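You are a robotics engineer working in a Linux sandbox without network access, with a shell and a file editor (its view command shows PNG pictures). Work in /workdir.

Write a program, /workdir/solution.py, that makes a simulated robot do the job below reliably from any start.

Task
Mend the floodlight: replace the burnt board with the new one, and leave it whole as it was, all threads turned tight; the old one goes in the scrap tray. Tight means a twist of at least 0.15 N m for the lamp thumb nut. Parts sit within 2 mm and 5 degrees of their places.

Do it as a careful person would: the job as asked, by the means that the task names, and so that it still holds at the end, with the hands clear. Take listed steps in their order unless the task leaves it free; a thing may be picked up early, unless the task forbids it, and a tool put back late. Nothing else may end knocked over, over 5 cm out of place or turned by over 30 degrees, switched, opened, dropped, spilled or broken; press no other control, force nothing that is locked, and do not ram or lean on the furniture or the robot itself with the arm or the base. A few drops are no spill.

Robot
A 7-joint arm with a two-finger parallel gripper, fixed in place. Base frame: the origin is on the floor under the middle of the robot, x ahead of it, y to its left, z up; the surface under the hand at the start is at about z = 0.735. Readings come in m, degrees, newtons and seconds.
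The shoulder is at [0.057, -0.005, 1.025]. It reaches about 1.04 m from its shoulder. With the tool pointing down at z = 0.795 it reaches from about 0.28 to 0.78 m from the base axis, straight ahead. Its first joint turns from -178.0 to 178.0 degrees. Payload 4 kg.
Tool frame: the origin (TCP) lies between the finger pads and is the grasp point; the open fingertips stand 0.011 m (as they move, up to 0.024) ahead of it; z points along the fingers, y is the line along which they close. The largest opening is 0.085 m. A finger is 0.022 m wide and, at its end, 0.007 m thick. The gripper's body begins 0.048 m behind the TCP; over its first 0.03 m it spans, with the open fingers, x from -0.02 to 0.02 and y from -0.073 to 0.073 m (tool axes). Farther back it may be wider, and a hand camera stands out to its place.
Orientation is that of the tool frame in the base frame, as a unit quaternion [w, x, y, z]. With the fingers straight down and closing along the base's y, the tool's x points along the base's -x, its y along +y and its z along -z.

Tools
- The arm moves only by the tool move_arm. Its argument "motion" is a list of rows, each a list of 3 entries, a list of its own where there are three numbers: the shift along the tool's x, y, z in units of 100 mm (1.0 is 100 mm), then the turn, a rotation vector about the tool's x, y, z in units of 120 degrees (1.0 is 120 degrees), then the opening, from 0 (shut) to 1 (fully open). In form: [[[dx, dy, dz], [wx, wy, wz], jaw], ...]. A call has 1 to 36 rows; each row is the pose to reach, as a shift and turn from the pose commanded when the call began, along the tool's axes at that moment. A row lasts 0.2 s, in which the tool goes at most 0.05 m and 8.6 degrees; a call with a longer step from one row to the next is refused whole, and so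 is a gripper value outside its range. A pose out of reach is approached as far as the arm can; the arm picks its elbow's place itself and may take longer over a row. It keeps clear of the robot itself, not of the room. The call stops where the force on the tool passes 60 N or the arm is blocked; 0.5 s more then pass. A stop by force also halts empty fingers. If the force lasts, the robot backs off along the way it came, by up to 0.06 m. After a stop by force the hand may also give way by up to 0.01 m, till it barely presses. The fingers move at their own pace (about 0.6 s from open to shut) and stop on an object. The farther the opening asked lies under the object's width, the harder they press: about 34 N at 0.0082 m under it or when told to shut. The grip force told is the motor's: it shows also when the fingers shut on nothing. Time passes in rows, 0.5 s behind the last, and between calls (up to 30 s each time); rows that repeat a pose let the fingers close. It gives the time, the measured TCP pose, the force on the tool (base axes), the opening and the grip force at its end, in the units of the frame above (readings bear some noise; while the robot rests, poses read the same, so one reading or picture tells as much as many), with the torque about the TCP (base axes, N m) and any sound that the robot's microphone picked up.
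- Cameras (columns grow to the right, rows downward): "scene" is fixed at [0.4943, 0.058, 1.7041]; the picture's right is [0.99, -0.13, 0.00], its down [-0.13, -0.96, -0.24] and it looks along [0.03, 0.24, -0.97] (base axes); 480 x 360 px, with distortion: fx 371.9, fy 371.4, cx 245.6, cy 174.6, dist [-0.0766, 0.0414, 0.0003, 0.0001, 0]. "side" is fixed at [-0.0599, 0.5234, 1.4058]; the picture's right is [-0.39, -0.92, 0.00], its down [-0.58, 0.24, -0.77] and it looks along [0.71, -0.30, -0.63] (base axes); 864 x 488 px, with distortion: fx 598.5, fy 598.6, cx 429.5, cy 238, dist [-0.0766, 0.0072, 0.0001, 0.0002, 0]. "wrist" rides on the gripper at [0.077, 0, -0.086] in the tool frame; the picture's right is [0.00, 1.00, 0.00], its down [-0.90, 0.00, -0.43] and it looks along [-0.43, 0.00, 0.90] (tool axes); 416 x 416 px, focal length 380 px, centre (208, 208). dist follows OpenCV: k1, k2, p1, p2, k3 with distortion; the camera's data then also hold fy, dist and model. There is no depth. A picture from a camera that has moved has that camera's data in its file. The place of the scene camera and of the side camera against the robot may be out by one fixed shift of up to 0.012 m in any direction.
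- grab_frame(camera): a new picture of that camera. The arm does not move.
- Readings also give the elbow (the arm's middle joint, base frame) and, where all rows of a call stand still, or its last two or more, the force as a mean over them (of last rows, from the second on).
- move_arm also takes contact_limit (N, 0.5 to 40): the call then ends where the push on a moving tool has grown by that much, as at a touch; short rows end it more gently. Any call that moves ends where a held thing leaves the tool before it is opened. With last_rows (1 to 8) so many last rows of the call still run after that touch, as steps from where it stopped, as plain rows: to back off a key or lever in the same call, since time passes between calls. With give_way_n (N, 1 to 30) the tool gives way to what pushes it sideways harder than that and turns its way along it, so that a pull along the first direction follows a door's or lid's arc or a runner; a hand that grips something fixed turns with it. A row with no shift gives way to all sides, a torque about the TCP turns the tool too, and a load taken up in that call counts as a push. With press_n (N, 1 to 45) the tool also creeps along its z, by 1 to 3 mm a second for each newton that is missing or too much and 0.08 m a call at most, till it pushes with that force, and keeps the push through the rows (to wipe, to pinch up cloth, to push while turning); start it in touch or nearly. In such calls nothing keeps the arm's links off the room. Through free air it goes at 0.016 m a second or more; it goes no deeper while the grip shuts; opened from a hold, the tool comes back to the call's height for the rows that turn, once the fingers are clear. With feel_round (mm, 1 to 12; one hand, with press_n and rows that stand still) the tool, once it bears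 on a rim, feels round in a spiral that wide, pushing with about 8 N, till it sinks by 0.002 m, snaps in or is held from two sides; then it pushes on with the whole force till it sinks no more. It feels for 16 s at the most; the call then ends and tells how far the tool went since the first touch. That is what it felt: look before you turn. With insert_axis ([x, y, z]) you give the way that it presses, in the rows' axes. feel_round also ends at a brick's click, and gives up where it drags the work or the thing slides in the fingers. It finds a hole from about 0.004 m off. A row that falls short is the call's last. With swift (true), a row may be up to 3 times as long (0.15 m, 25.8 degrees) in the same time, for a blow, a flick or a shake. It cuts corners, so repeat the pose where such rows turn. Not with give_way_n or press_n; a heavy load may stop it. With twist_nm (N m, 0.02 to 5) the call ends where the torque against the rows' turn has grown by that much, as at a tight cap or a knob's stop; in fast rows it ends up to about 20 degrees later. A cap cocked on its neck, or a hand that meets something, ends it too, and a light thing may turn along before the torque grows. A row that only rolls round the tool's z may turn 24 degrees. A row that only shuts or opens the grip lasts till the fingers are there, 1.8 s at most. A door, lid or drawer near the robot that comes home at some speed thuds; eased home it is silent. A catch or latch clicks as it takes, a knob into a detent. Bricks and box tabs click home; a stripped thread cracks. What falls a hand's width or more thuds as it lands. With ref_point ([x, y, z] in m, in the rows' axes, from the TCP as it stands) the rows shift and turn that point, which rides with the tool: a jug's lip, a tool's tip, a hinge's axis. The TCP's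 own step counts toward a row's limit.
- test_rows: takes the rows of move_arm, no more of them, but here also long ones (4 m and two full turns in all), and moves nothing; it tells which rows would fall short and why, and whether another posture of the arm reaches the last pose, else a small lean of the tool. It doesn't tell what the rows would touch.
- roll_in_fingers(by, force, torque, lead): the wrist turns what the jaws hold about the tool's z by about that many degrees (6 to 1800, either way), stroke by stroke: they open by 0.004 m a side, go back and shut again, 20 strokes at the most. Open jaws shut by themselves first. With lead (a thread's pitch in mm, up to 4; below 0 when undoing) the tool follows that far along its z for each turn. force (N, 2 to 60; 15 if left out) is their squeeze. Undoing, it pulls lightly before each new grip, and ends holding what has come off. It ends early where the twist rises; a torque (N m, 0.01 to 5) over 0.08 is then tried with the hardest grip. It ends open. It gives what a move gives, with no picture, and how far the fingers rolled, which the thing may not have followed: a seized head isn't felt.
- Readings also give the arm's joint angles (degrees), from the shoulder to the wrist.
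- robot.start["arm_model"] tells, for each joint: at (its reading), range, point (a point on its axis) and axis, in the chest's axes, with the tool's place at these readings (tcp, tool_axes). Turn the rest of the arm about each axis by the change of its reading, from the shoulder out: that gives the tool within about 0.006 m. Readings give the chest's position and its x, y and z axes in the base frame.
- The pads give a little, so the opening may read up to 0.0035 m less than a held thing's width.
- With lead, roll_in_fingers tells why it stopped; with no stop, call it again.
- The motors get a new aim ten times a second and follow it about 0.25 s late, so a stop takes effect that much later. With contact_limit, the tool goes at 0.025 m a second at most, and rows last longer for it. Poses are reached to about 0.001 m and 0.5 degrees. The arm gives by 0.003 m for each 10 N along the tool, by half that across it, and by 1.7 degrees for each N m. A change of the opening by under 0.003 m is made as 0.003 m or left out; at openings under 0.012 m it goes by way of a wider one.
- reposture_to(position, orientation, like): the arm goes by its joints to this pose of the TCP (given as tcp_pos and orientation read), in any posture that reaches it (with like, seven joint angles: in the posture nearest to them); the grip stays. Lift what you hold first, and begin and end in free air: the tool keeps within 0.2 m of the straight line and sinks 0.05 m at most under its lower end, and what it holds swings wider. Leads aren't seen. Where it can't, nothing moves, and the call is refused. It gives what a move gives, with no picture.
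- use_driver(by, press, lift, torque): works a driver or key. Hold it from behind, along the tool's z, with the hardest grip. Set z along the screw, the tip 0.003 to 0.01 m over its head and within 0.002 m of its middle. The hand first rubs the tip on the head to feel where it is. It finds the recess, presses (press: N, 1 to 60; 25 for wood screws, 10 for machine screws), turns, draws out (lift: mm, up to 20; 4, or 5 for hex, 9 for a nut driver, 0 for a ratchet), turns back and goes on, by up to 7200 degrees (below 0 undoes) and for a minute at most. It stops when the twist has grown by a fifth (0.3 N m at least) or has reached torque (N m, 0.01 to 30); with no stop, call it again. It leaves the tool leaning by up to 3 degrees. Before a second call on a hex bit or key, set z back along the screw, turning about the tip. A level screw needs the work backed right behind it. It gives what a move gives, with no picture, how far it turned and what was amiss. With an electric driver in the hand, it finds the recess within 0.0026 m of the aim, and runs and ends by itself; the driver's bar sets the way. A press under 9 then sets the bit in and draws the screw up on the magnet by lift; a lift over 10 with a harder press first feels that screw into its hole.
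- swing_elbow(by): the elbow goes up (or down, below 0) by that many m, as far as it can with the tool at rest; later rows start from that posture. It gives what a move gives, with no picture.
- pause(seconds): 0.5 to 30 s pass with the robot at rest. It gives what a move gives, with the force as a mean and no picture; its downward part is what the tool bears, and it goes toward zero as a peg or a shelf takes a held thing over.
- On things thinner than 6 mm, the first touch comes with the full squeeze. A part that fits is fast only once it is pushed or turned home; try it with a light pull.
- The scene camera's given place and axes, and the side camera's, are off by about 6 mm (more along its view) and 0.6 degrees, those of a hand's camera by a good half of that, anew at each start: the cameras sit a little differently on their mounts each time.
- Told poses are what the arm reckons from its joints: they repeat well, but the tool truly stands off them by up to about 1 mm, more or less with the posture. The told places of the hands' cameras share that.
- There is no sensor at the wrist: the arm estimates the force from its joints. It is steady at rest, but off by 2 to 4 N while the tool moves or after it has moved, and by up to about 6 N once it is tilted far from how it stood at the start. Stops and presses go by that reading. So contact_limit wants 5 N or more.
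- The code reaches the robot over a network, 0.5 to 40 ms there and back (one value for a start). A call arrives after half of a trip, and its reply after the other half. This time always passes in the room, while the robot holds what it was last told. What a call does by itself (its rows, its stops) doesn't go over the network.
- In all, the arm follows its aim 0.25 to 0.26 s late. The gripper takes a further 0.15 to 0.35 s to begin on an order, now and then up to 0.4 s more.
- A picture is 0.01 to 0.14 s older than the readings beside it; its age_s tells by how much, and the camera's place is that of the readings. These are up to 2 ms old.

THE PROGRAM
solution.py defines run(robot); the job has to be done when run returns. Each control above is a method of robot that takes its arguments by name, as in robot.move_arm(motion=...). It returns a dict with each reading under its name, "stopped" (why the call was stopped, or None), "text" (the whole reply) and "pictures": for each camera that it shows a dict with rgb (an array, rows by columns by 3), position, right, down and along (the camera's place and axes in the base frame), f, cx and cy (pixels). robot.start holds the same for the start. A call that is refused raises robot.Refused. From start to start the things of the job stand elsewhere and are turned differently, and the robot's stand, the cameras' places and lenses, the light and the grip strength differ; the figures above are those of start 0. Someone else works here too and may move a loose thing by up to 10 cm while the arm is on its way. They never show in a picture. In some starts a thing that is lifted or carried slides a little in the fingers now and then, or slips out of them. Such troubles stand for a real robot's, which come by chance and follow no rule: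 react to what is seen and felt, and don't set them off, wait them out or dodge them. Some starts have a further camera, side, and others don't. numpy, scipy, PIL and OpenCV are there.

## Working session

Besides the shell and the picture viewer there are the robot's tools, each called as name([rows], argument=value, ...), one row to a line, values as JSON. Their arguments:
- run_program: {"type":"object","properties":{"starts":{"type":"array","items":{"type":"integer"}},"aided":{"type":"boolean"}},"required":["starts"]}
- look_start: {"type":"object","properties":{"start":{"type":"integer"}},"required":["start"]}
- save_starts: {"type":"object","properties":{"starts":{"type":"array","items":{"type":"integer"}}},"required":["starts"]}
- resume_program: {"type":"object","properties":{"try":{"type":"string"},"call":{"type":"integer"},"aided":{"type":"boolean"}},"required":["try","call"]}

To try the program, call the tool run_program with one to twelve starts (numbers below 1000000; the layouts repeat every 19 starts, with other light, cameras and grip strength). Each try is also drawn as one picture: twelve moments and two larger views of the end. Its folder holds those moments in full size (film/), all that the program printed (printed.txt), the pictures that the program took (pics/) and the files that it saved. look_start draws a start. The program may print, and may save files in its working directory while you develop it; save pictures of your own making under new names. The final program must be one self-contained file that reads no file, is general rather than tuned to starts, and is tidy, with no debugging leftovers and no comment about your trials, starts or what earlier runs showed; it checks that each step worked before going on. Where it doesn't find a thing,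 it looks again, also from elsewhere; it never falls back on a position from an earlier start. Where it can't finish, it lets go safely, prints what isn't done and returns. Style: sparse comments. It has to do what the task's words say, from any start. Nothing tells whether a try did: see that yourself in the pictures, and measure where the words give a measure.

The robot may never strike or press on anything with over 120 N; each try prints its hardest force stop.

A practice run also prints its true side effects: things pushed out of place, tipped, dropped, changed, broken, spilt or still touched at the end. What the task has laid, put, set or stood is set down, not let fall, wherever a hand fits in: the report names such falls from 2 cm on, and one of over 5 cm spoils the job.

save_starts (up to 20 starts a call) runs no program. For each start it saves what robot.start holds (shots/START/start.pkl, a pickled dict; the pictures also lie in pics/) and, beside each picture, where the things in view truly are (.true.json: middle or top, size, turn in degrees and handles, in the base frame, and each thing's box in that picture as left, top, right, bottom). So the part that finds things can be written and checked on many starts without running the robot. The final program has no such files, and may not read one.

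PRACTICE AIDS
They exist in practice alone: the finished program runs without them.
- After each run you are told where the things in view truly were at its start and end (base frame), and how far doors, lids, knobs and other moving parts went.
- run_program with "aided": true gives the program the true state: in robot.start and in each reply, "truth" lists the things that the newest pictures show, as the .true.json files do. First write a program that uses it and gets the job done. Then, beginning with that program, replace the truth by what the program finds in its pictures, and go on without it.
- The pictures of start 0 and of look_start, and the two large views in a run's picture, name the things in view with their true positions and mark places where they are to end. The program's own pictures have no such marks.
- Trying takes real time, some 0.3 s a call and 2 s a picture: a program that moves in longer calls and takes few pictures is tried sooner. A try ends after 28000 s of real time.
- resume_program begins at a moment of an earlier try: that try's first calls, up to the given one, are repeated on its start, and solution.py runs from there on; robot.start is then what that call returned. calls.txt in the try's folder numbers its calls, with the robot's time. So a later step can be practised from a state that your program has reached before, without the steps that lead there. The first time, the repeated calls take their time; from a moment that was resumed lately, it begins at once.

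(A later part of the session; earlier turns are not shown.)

View /workdir/runs/040_start150/film.png

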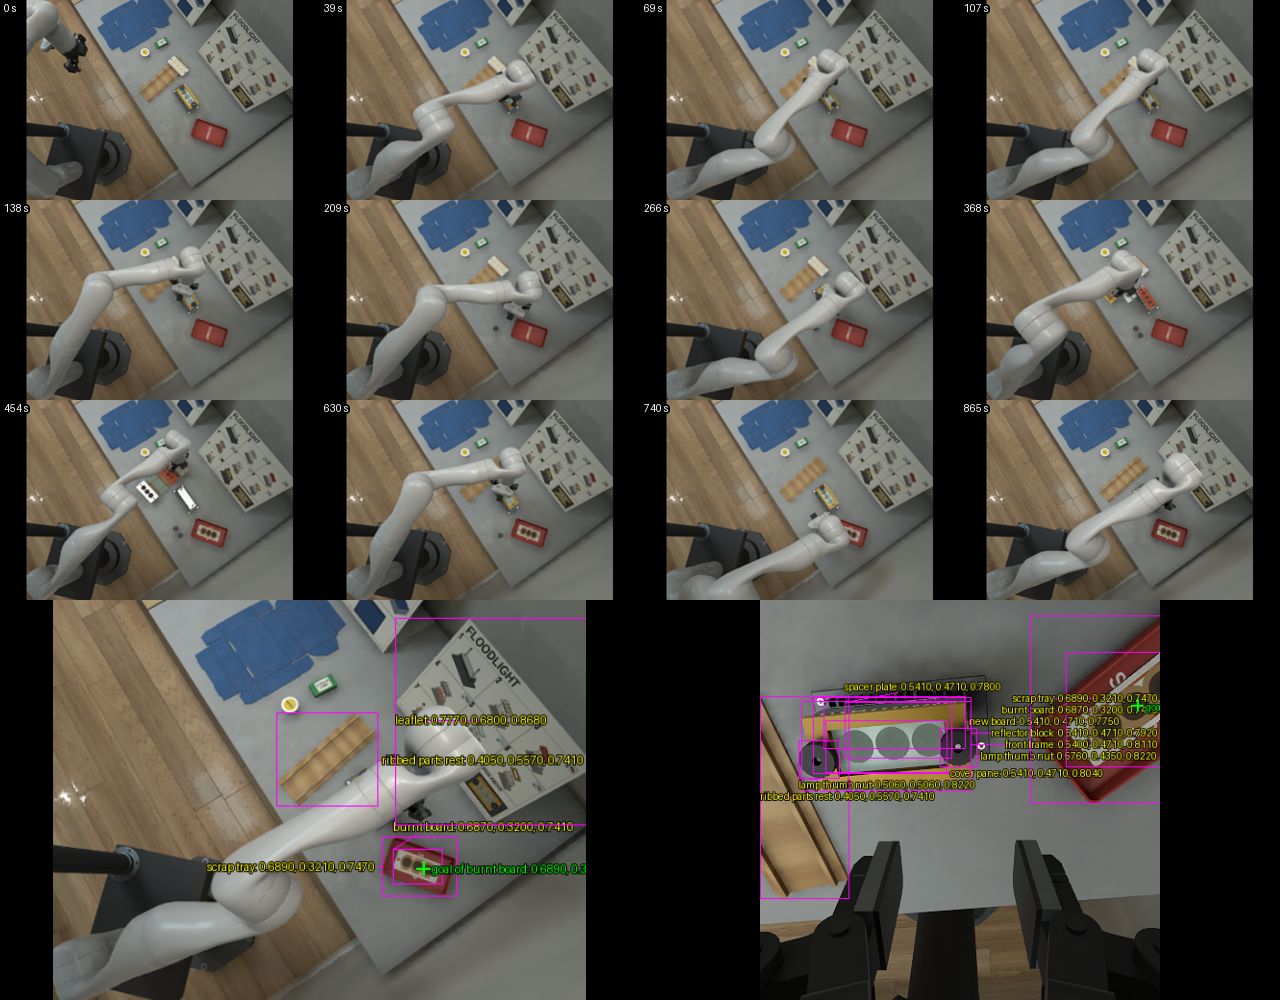

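run_program(starts=[152,153,154,155,156,157,158])

```text
start 152: the program ran to its end; ended at 855 s after 366 calls; force stops 0; side effects: none; picture: runs/041_start152/film.png
truly, at the start (base frame, m): new board middle [0.463, 0.49, 0.749], turned -43.0 degrees; spacer plate middle [0.541, 0.258, 0.78], turned -45.0 degrees; reflector block middle [0.541, 0.258, 0.792], turned -45.0 degrees; cover pane middle [0.541, 0.258, 0.804], turned -45.0 degrees; front frame middle [0.541, 0.258, 0.811], turned -45.0 degrees; lamp thumb nut middle [0.506, 0.293, 0.822], turned -45.0 degrees; lamp thumb nut middle [0.576, 0.223, 0.822], turned -45.0 degrees; burnt board middle [0.541, 0.258, 0.775], turned -45.0 degrees; scrap tray top [0.722, 0.148, 0.739], turned -47.0 degrees; scrap tray middle [0.722, 0.148, 0.747], turned -47.0 degrees
truly, at the end (base frame, m): new board middle [0.541, 0.259, 0.775], turned -45.0 degrees; spacer plate middle [0.541, 0.259, 0.78], turned -45.0 degrees; reflector block middle [0.541, 0.258, 0.792], turned -45.0 degrees; cover pane middle [0.541, 0.258, 0.804], turned -45.0 degrees; front frame middle [0.541, 0.258, 0.811], turned -45.0 degrees; lamp thumb nut middle [0.506, 0.293, 0.822], turned 52.0 degrees; lamp thumb nut middle [0.576, 0.223, 0.822], turned 39.0 degrees; burnt board middle [0.722, 0.15, 0.741], turned -137.0 degrees; scrap tray top [0.722, 0.149, 0.739], turned -47.0 degrees; scrap tray middle [0.722, 0.149, 0.747], turned -47.0 degrees; ribbed parts rest middle [0.392, 0.414, 0.741], turned -43.0 degrees; leaflet middle [0.713, 0.528, 0.868], turned -46.0 degrees
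truly, parts that move: blue shipping box right side turns from 90 (shut) to 0 (open) degrees: 0 at the start, 0 to 0 on the way, 0 at the end; blue shipping box right back ear turns from 90 (shut) to 0 (open) degrees: 0 at the start, 0 to 0 on the way, 0 at the end; blue shipping box right front ear turns from 90 (shut) to 0 (open) degrees: -0 at the start, -0 to -0 on the way, -0 at the end; blue shipping box right lid wing turns from 90 (shut) to 0 (open) degrees: 0 at the start, 0 to 0 on the way, 0 at the end; blue shipping box front wall turns from 90 (shut) to 0 (open) degrees: -0 at the start, -0 to -0 on the way, -0 at the end
done: find the things
done: take off the thumb nut
done: take off the thumb nut
done: take off the front frame
done: take off the cover pane
done: take off the reflector block
done: take off the spacer plate
done: lay the burnt board in the scrap tray
done: put on the new board
done: put on the spacer plate
done: put on the reflector block
done: put on the cover pane
done: put on the front frame
done: screw the thumb nut tight
done: screw the thumb nut tight
The floodlight is mended.

start 153: the program ran to its end; ended at 852 s after 365 calls; force stops 0; side effects: none; picture: runs/041_start153/film.png
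truly, at the start (base frame, m): new board middle [0.524, 0.519, 0.749], turned -33.0 degrees; spacer plate middle [0.576, 0.293, 0.78], turned -45.0 degrees; reflector block middle [0.576, 0.293, 0.792], turned -45.0 degrees; cover pane middle [0.576, 0.293, 0.804], turned -45.0 degrees; front frame middle [0.576, 0.293, 0.811], turned -45.0 degrees; lamp thumb nut middle [0.541, 0.329, 0.822], turned -45.0 degrees; lamp thumb nut middle [0.612, 0.258, 0.822], turned -45.0 degrees; burnt board middle [0.576, 0.293, 0.775], turned -45.0 degrees; scrap tray top [0.643, 0.116, 0.739], turned -62.0 degrees; ribbed parts rest middle [0.467, 0.431, 0.741], turned -33.0 degrees; o-ring tin middle [0.308, 0.506, 0.744], turned -37.0 degrees; scrap tray middle [0.643, 0.116, 0.747], turned -62.0 degrees; spare cell case middle [0.385, 0.583, 0.744], turned -49.0 degrees
truly, at the end (base frame, m): new board middle [0.577, 0.294, 0.775], turned -45.0 degrees; spacer plate middle [0.577, 0.294, 0.78], turned -45.0 degrees; reflector block middle [0.577, 0.294, 0.792], turned -45.0 degrees; cover pane middle [0.576, 0.294, 0.804], turned -45.0 degrees; front frame middle [0.576, 0.294, 0.811], turned -45.0 degrees; lamp thumb nut middle [0.541, 0.329, 0.822], turned 52.0 degrees; lamp thumb nut middle [0.612, 0.258, 0.822], turned 38.0 degrees; burnt board middle [0.644, 0.117, 0.741], turned -152.0 degrees; scrap tray top [0.642, 0.116, 0.739], turned -62.0 degrees; scrap tray middle [0.642, 0.116, 0.747], turned -62.0 degrees; ribbed parts rest middle [0.468, 0.431, 0.741], turned -33.0 degrees; leaflet middle [0.837, 0.48, 0.868], turned -53.0 degrees
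truly, parts that move: blue shipping box back wall turns from 90 (shut) to 0 (open) degrees: -0 at the start, -0 to -0 on the way, -0 at the end; blue shipping box lid turns from 90 (shut) to 0 (open) degrees: -0 at the start, -0 to -0 on the way, -0 at the end; blue shipping box lid flap turns from 90 (shut) to 0 (open) degrees: 0 at the start, 0 to 0 on the way, 0 at the end
done: find the things
done: take off the thumb nut
done: take off the thumb nut
done: take off the front frame
done: take off the cover pane
done: take off the reflector block
done: take off the spacer plate
done: lay the burnt board in the scrap tray
done: put on the new board
done: put on the spacer plate
done: put on the reflector block
done: put on the cover pane
done: put on the front frame
done: screw the thumb nut tight
done: screw the thumb nut tight
The floodlight is mended.

start 154: the program ran to its end; ended at 825 s after 365 calls; force stops 0; side effects: none; picture: runs/041_start154/film.png
truly, at the start (base frame, m): new board middle [0.396, 0.522, 0.749], turned -55.0 degrees; spacer plate middle [0.4, 0.329, 0.78], turned -45.0 degrees; reflector block middle [0.4, 0.329, 0.792], turned -45.0 degrees; cover pane middle [0.4, 0.329, 0.804], turned -45.0 degrees; front frame middle [0.4, 0.329, 0.811], turned -45.0 degrees; lamp thumb nut middle [0.364, 0.364, 0.822], turned -45.0 degrees; lamp thumb nut middle [0.435, 0.293, 0.822], turned -45.0 degrees; burnt board middle [0.4, 0.329, 0.775], turned -45.0 degrees; scrap tray top [0.585, 0.237, 0.739], turned -25.0 degrees; scrap tray middle [0.585, 0.237, 0.747], turned -25.0 degrees
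truly, at the end (base frame, m): new board middle [0.4, 0.329, 0.775], turned -45.0 degrees; spacer plate middle [0.4, 0.328, 0.78], turned -44.0 degrees; reflector block middle [0.4, 0.329, 0.792], turned -45.0 degrees; cover pane middle [0.4, 0.329, 0.804], turned -45.0 degrees; front frame middle [0.4, 0.329, 0.811], turned -45.0 degrees; lamp thumb nut middle [0.364, 0.364, 0.822], turned 52.0 degrees; lamp thumb nut middle [0.435, 0.293, 0.822], turned 49.0 degrees; burnt board middle [0.585, 0.236, 0.741], turned -115.0 degrees; scrap tray top [0.585, 0.237, 0.739], turned -25.0 degrees; scrap tray middle [0.585, 0.237, 0.747], turned -25.0 degrees; ribbed parts rest middle [0.31, 0.462, 0.741], turned -55.0 degrees; leaflet middle [0.676, 0.526, 0.868], turned -45.0 degrees
truly, parts that move: blue shipping box right side turns from 90 (shut) to 0 (open) degrees: 0 at the start, 0 to 0 on the way, 0 at the end; blue shipping box right back ear turns from 90 (shut) to 0 (open) degrees: 0 at the start, 0 to 0 on the way, 0 at the end; blue shipping box right front ear turns from 90 (shut) to 0 (open) degrees: -0 at the start, -0 to -0 on the way, -0 at the end; blue shipping box right lid wing turns from 90 (shut) to 0 (open) degrees: 0 at the start, 0 to 0 on the way, 0 at the end
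done: find the things
done: take off the thumb nut
done: take off the thumb nut
done: take off the front frame
done: take off the cover pane
done: take off the reflector block
done: take off the spacer plate
done: lay the burnt board in the scrap tray
done: put on the new board
done: put on the spacer plate
done: put on the reflector block
done: put on the cover pane
done: put on the front frame
done: screw the thumb nut tight
done: screw the thumb nut tight
The floodlight is mended.

start 155: the program ran to its end; ended at 828 s after 368 calls; force stops 0; side effects: none; picture: runs/041_start155/film.png
truly, at the start (base frame, m): new board middle [0.453, 0.476, 0.749], turned -54.0 degrees; spacer plate middle [0.541, 0.329, 0.78], turned -45.0 degrees; reflector block middle [0.541, 0.329, 0.792], turned -45.0 degrees; cover pane middle [0.541, 0.329, 0.804], turned -45.0 degrees; front frame middle [0.541, 0.329, 0.811], turned -45.0 degrees; lamp thumb nut middle [0.506, 0.364, 0.822], turned -45.0 degrees; lamp thumb nut middle [0.576, 0.293, 0.822], turned -45.0 degrees; burnt board middle [0.541, 0.329, 0.775], turned -45.0 degrees; scrap tray top [0.668, 0.216, 0.739], turned -24.0 degrees; scrap tray middle [0.668, 0.216, 0.747], turned -24.0 degrees
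truly, at the end (base frame, m): new board middle [0.541, 0.329, 0.775], turned -45.0 degrees; spacer plate middle [0.541, 0.329, 0.78], turned -45.0 degrees; reflector block middle [0.542, 0.329, 0.792], turned -45.0 degrees; cover pane middle [0.54, 0.329, 0.804], turned -45.0 degrees; front frame middle [0.541, 0.329, 0.811], turned -45.0 degrees; lamp thumb nut middle [0.506, 0.364, 0.822], turned 58.0 degrees; lamp thumb nut middle [0.576, 0.293, 0.822], turned 51.0 degrees; burnt board middle [0.669, 0.217, 0.741], turned -113.0 degrees; scrap tray top [0.668, 0.216, 0.739], turned -24.0 degrees; scrap tray middle [0.668, 0.216, 0.747], turned -24.0 degrees; leaflet middle [0.806, 0.454, 0.868], turned -42.0 degrees; ribbed parts rest middle [0.368, 0.415, 0.741], turned -54.0 degrees
truly, parts that move: blue shipping box right side turns from 90 (shut) to 0 (open) degrees: 0 at the start, 0 to 0 on the way, 0 at the end; blue shipping box right back ear turns from 90 (shut) to 0 (open) degrees: 0 at the start, 0 to 0 on the way, 0 at the end; blue shipping box right lid wing turns from 90 (shut) to 0 (open) degrees: 0 at the start, 0 to 0 on the way, 0 at the end; blue shipping box right front ear turns from 90 (shut) to 0 (open) degrees: -0 at the start, -0 to -0 on the way, -0 at the end; blue shipping box front wall turns from 90 (shut) to 0 (open) degrees: -0 at the start, -0 to -0 on the way, -0 at the end
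done: find the things
done: take off the thumb nut
done: take off the thumb nut
done: take off the front frame
done: take off the cover pane
done: take off the reflector block
done: take off the spacer plate
done: lay the burnt board in the scrap tray
done: put on the new board
done: put on the spacer plate
done: put on the reflector block
done: put on the cover pane
done: put on the front frame
done: screw the thumb nut tight
done: screw the thumb nut tight
The floodlight is mended.

start 156: the program ran to its end; ended at 836 s after 362 calls; force stops 0; side effects: none; picture: runs/041_start156/film.png
truly, at the start (base frame, m): new board middle [0.47, 0.595, 0.749], turned -55.0 degrees; spacer plate middle [0.47, 0.4, 0.78], turned -45.0 degrees; reflector block middle [0.47, 0.4, 0.792], turned -45.0 degrees; cover pane middle [0.47, 0.4, 0.804], turned -45.0 degrees; front frame middle [0.47, 0.4, 0.811], turned -45.0 degrees; lamp thumb nut middle [0.435, 0.435, 0.822], turned -45.0 degrees; lamp thumb nut middle [0.506, 0.364, 0.822], turned -45.0 degrees; burnt board middle [0.47, 0.4, 0.775], turned -45.0 degrees; scrap tray top [0.667, 0.364, 0.739], turned -61.0 degrees
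truly, at the end (base frame, m): new board middle [0.47, 0.4, 0.775], turned -45.0 degrees; spacer plate middle [0.47, 0.399, 0.78], turned -45.0 degrees; reflector block middle [0.47, 0.4, 0.792], turned -45.0 degrees; cover pane middle [0.469, 0.399, 0.804], turned -45.0 degrees; front frame middle [0.469, 0.4, 0.811], turned -45.0 degrees; lamp thumb nut middle [0.435, 0.435, 0.822], turned 48.0 degrees; lamp thumb nut middle [0.506, 0.364, 0.822], turned 54.0 degrees; burnt board middle [0.666, 0.365, 0.741], turned -151.0 degrees; scrap tray top [0.667, 0.365, 0.739], turned -61.0 degrees; scrap tray middle [0.667, 0.365, 0.747], turned -61.0 degrees; ribbed parts rest middle [0.385, 0.534, 0.741], turned -55.0 degrees; leaflet middle [0.746, 0.605, 0.868], turned -44.0 degrees
truly, parts that move: blue shipping box right side turns from 90 (shut) to 0 (open) degrees: 0 at the start, 0 to 0 on the way, 0 at the end; blue shipping box right back ear turns from 90 (shut) to 0 (open) degrees: 0 at the start, 0 to 0 on the way, 0 at the end; blue shipping box right front ear turns from 90 (shut) to 0 (open) degrees: -0 at the start, -0 to -0 on the way, -0 at the end; blue shipping box right lid wing turns from 90 (shut) to 0 (open) degrees: 0 at the start, 0 to 0 on the way, 0 at the end
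done: find the things
done: take off the thumb nut
done: take off the thumb nut
done: take off the front frame
done: take off the cover pane
done: take off the reflector block
done: take off the spacer plate
done: lay the burnt board in the scrap tray
done: put on the new board
done: put on the spacer plate
done: put on the reflector block
done: put on the cover pane
done: put on the front frame
done: screw the thumb nut tight
done: screw the thumb nut tight
The floodlight is mended.

start 157: the program ran to its end; ended at 876 s after 356 calls; force stops 0; side effects: none; picture: runs/041_start157/film.png
truly, at the start (base frame, m): new board middle [0.321, 0.552, 0.749], turned -65.0 degrees; spacer plate middle [0.4, 0.4, 0.78], turned -45.0 degrees; reflector block middle [0.4, 0.4, 0.792], turned -45.0 degrees; cover pane middle [0.4, 0.4, 0.804], turned -45.0 degrees; front frame middle [0.4, 0.4, 0.811], turned -45.0 degrees; lamp thumb nut middle [0.364, 0.435, 0.822], turned -45.0 degrees; lamp thumb nut middle [0.435, 0.364, 0.822], turned -45.0 degrees; burnt board middle [0.4, 0.4, 0.775], turned -45.0 degrees; scrap tray top [0.531, 0.214, 0.739], turned -62.0 degrees; ribbed parts rest middle [0.226, 0.507, 0.741], turned -65.0 degrees; o-ring tin middle [0.131, 0.612, 0.744], turned -37.0 degrees; spare cell case middle [0.209, 0.689, 0.744], turned -49.0 degrees; blue shipping box right front ear middle [0.017, 0.625, 0.736], turned to -0.0 degrees (shut 90.0, open 0.0); blue shipping box right side middle [0.079, 0.686, 0.736], turned to 0.0 degrees (shut 90.0, open 0.0); blue shipping box right back ear middle [0.139, 0.747, 0.736], turned to 0.0 degrees (shut 90.0, open 0.0)
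truly, at the end (base frame, m): new board middle [0.399, 0.4, 0.775], turned -45.0 degrees; spacer plate middle [0.399, 0.4, 0.78], turned -45.0 degrees; reflector block middle [0.399, 0.4, 0.792], turned -45.0 degrees; cover pane middle [0.399, 0.399, 0.804], turned -45.0 degrees; front frame middle [0.399, 0.399, 0.811], turned -45.0 degrees; lamp thumb nut middle [0.364, 0.435, 0.822], turned 41.0 degrees; lamp thumb nut middle [0.435, 0.364, 0.822], turned 49.0 degrees; burnt board middle [0.528, 0.214, 0.741], turned -152.0 degrees; scrap tray top [0.531, 0.214, 0.739], turned -62.0 degrees; scrap tray middle [0.531, 0.214, 0.747], turned -62.0 degrees; ribbed parts rest middle [0.226, 0.507, 0.741], turned -65.0 degrees; leaflet middle [0.723, 0.527, 0.868], turned -54.0 degrees
truly, parts that move: blue shipping box right front ear turns from 90 (shut) to 0 (open) degrees: -0 at the start, -0 to -0 on the way, -0 at the end; blue shipping box right side turns from 90 (shut) to 0 (open) degrees: 0 at the start, 0 to 0 on the way, 0 at the end; blue shipping box right back ear turns from 90 (shut) to 0 (open) degrees: 0 at the start, 0 to 0 on the way, 0 at the end; blue shipping box right lid wing turns from 90 (shut) to 0 (open) degrees: 0 at the start, 0 to 0 on the way, 0 at the end
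done: find the things
done: take off the thumb nut
done: take off the thumb nut
done: take off the front frame
done: take off the cover pane
done: take off the reflector block
done: take off the spacer plate
done: lay the burnt board in the scrap tray
done: put on the new board
done: put on the spacer plate
done: put on the reflector block
done: put on the cover pane
done: put on the front frame
done: screw the thumb nut tight
done: screw the thumb nut tight
The floodlight is mended.

start 158: the program ran to its end; ended at 831 s after 359 calls; force stops 0; side effects: none; picture: runs/041_start158/film.png
truly, at the start (base frame, m): new board middle [0.433, 0.581, 0.749], turned -62.0 degrees; spacer plate middle [0.435, 0.435, 0.78], turned -45.0 degrees; reflector block middle [0.435, 0.435, 0.792], turned -45.0 degrees; cover pane middle [0.435, 0.435, 0.804], turned -45.0 degrees; front frame middle [0.435, 0.435, 0.811], turned -45.0 degrees; lamp thumb nut middle [0.4, 0.47, 0.822], turned -45.0 degrees; lamp thumb nut middle [0.47, 0.4, 0.822], turned -45.0 degrees; burnt board middle [0.435, 0.435, 0.775], turned -45.0 degrees; scrap tray top [0.565, 0.373, 0.739], turned -23.0 degrees
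truly, at the end (base frame, m): new board middle [0.436, 0.435, 0.775], turned -45.0 degrees; spacer plate middle [0.435, 0.435, 0.78], turned -45.0 degrees; reflector block middle [0.436, 0.435, 0.792], turned -45.0 degrees; cover pane middle [0.435, 0.434, 0.804], turned -45.0 degrees; front frame middle [0.435, 0.434, 0.811], turned -45.0 degrees; lamp thumb nut middle [0.4, 0.47, 0.822], turned 56.0 degrees; lamp thumb nut middle [0.47, 0.4, 0.822], turned 53.0 degrees; burnt board middle [0.564, 0.372, 0.741], turned -113.0 degrees; scrap tray top [0.565, 0.373, 0.739], turned -23.0 degrees; scrap tray middle [0.565, 0.373, 0.747], turned -23.0 degrees; ribbed parts rest middle [0.34, 0.532, 0.741], turned -62.0 degrees; leaflet middle [0.693, 0.608, 0.868], turned -39.0 degrees
truly, parts that move: blue shipping box right side turns from 90 (shut) to 0 (open) degrees: 0 at the start, 0 to 0 on the way, 0 at the end; blue shipping box right back ear turns from 90 (shut) to 0 (open) degrees: 0 at the start, 0 to 0 on the way, 0 at the end; blue shipping box right front ear turns from 90 (shut) to 0 (open) degrees: -0 at the start, -0 to -0 on the way, -0 at the end; blue shipping box right lid wing turns from 90 (shut) to 0 (open) degrees: 0 at the start, 0 to 0 on the way, 0 at the end
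done: find the things
done: take off the thumb nut
done: take off the thumb nut
done: take off the front frame
done: take off the cover pane
done: take off the reflector block
done: take off the spacer plate
done: lay the burnt board in the scrap tray
done: put on the new board
done: put on the spacer plate
done: put on the reflector block
done: put on the cover pane
done: put on the front frame
done: screw the thumb nut tight
done: screw the thumb nut tight
The floodlight is mended.
```

```bash
cd /workdir && md5sum solution.py runs/041_start158/solution.py runs/039_start140/solution.py && for d in runs/041_*; do echo "$d: $(grep roll_in $d/calls.txt | cut -d' ' -f1 | tr '\n' ' ')"; done; grep -L "is mended" runs/039_*/printed.txt runs/040_*/printed.txt runs/041_*/printed.txt; grep -H "Looking again\|Not done\|may not" runs/039_*/printed.txt runs/040_*/printed.txt runs/041_*/printed.txt
```

```text
3f90597f7aafebf482542da8844a7d26  solution.py
3f90597f7aafebf482542da8844a7d26  runs/041_start158/solution.py
3f90597f7aafebf482542da8844a7d26  runs/039_start140/solution.py
runs/041_start152: 318 359 360 
runs/041_start153: 314 360 
runs/041_start154: 314 358 
runs/041_start155: 317 363 
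runs/041_start156: 312 355 
runs/041_start157: 312 313 350 351 
runs/041_start158: 310 352 353 
runs/040_start150/printed.txt:Looking again: the new board slipped out of the fingers.
```

View /workdir/runs/041_start158/film.png

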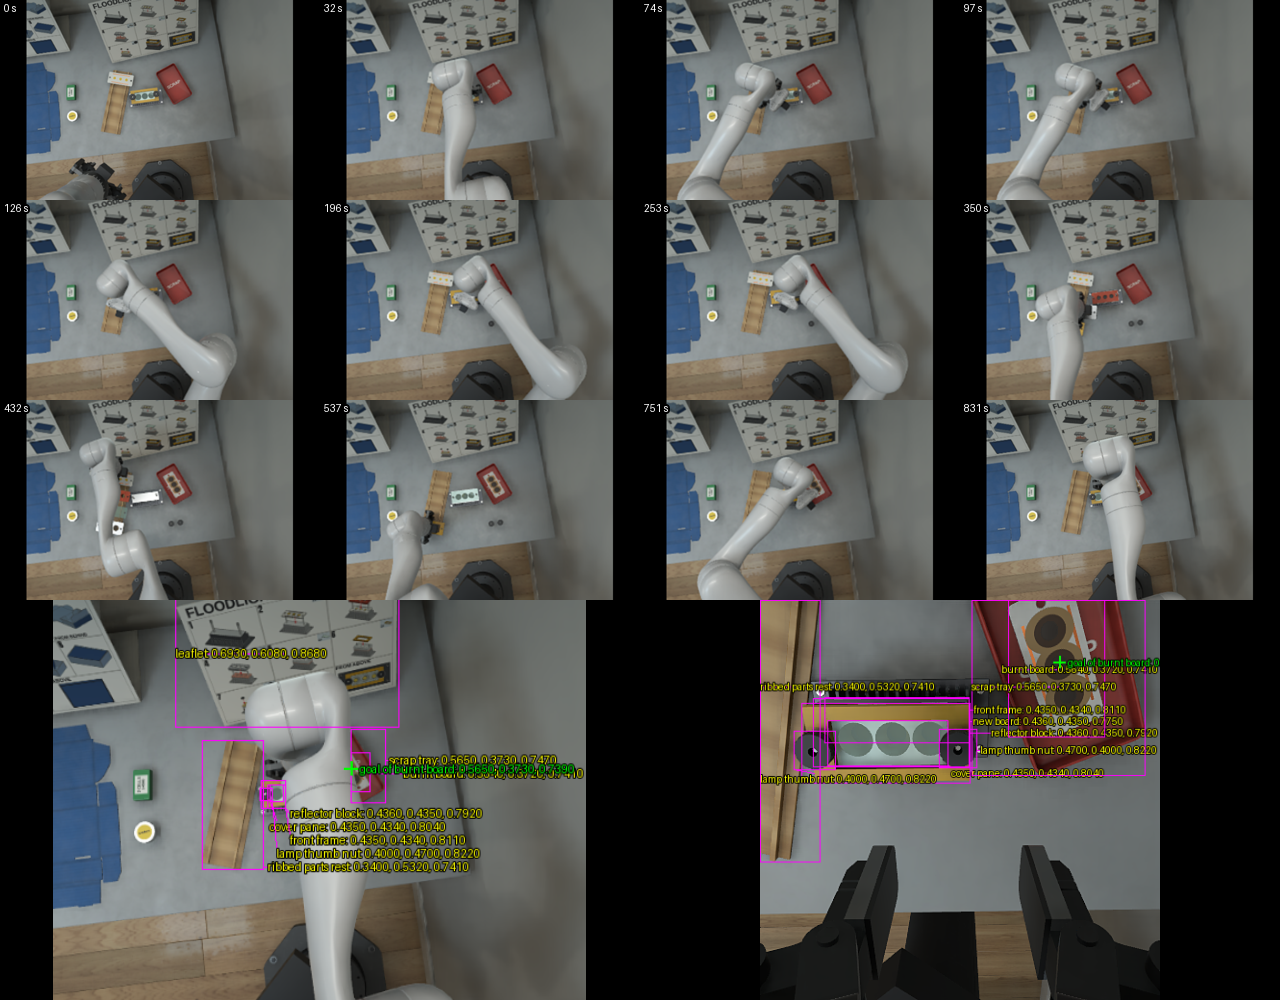

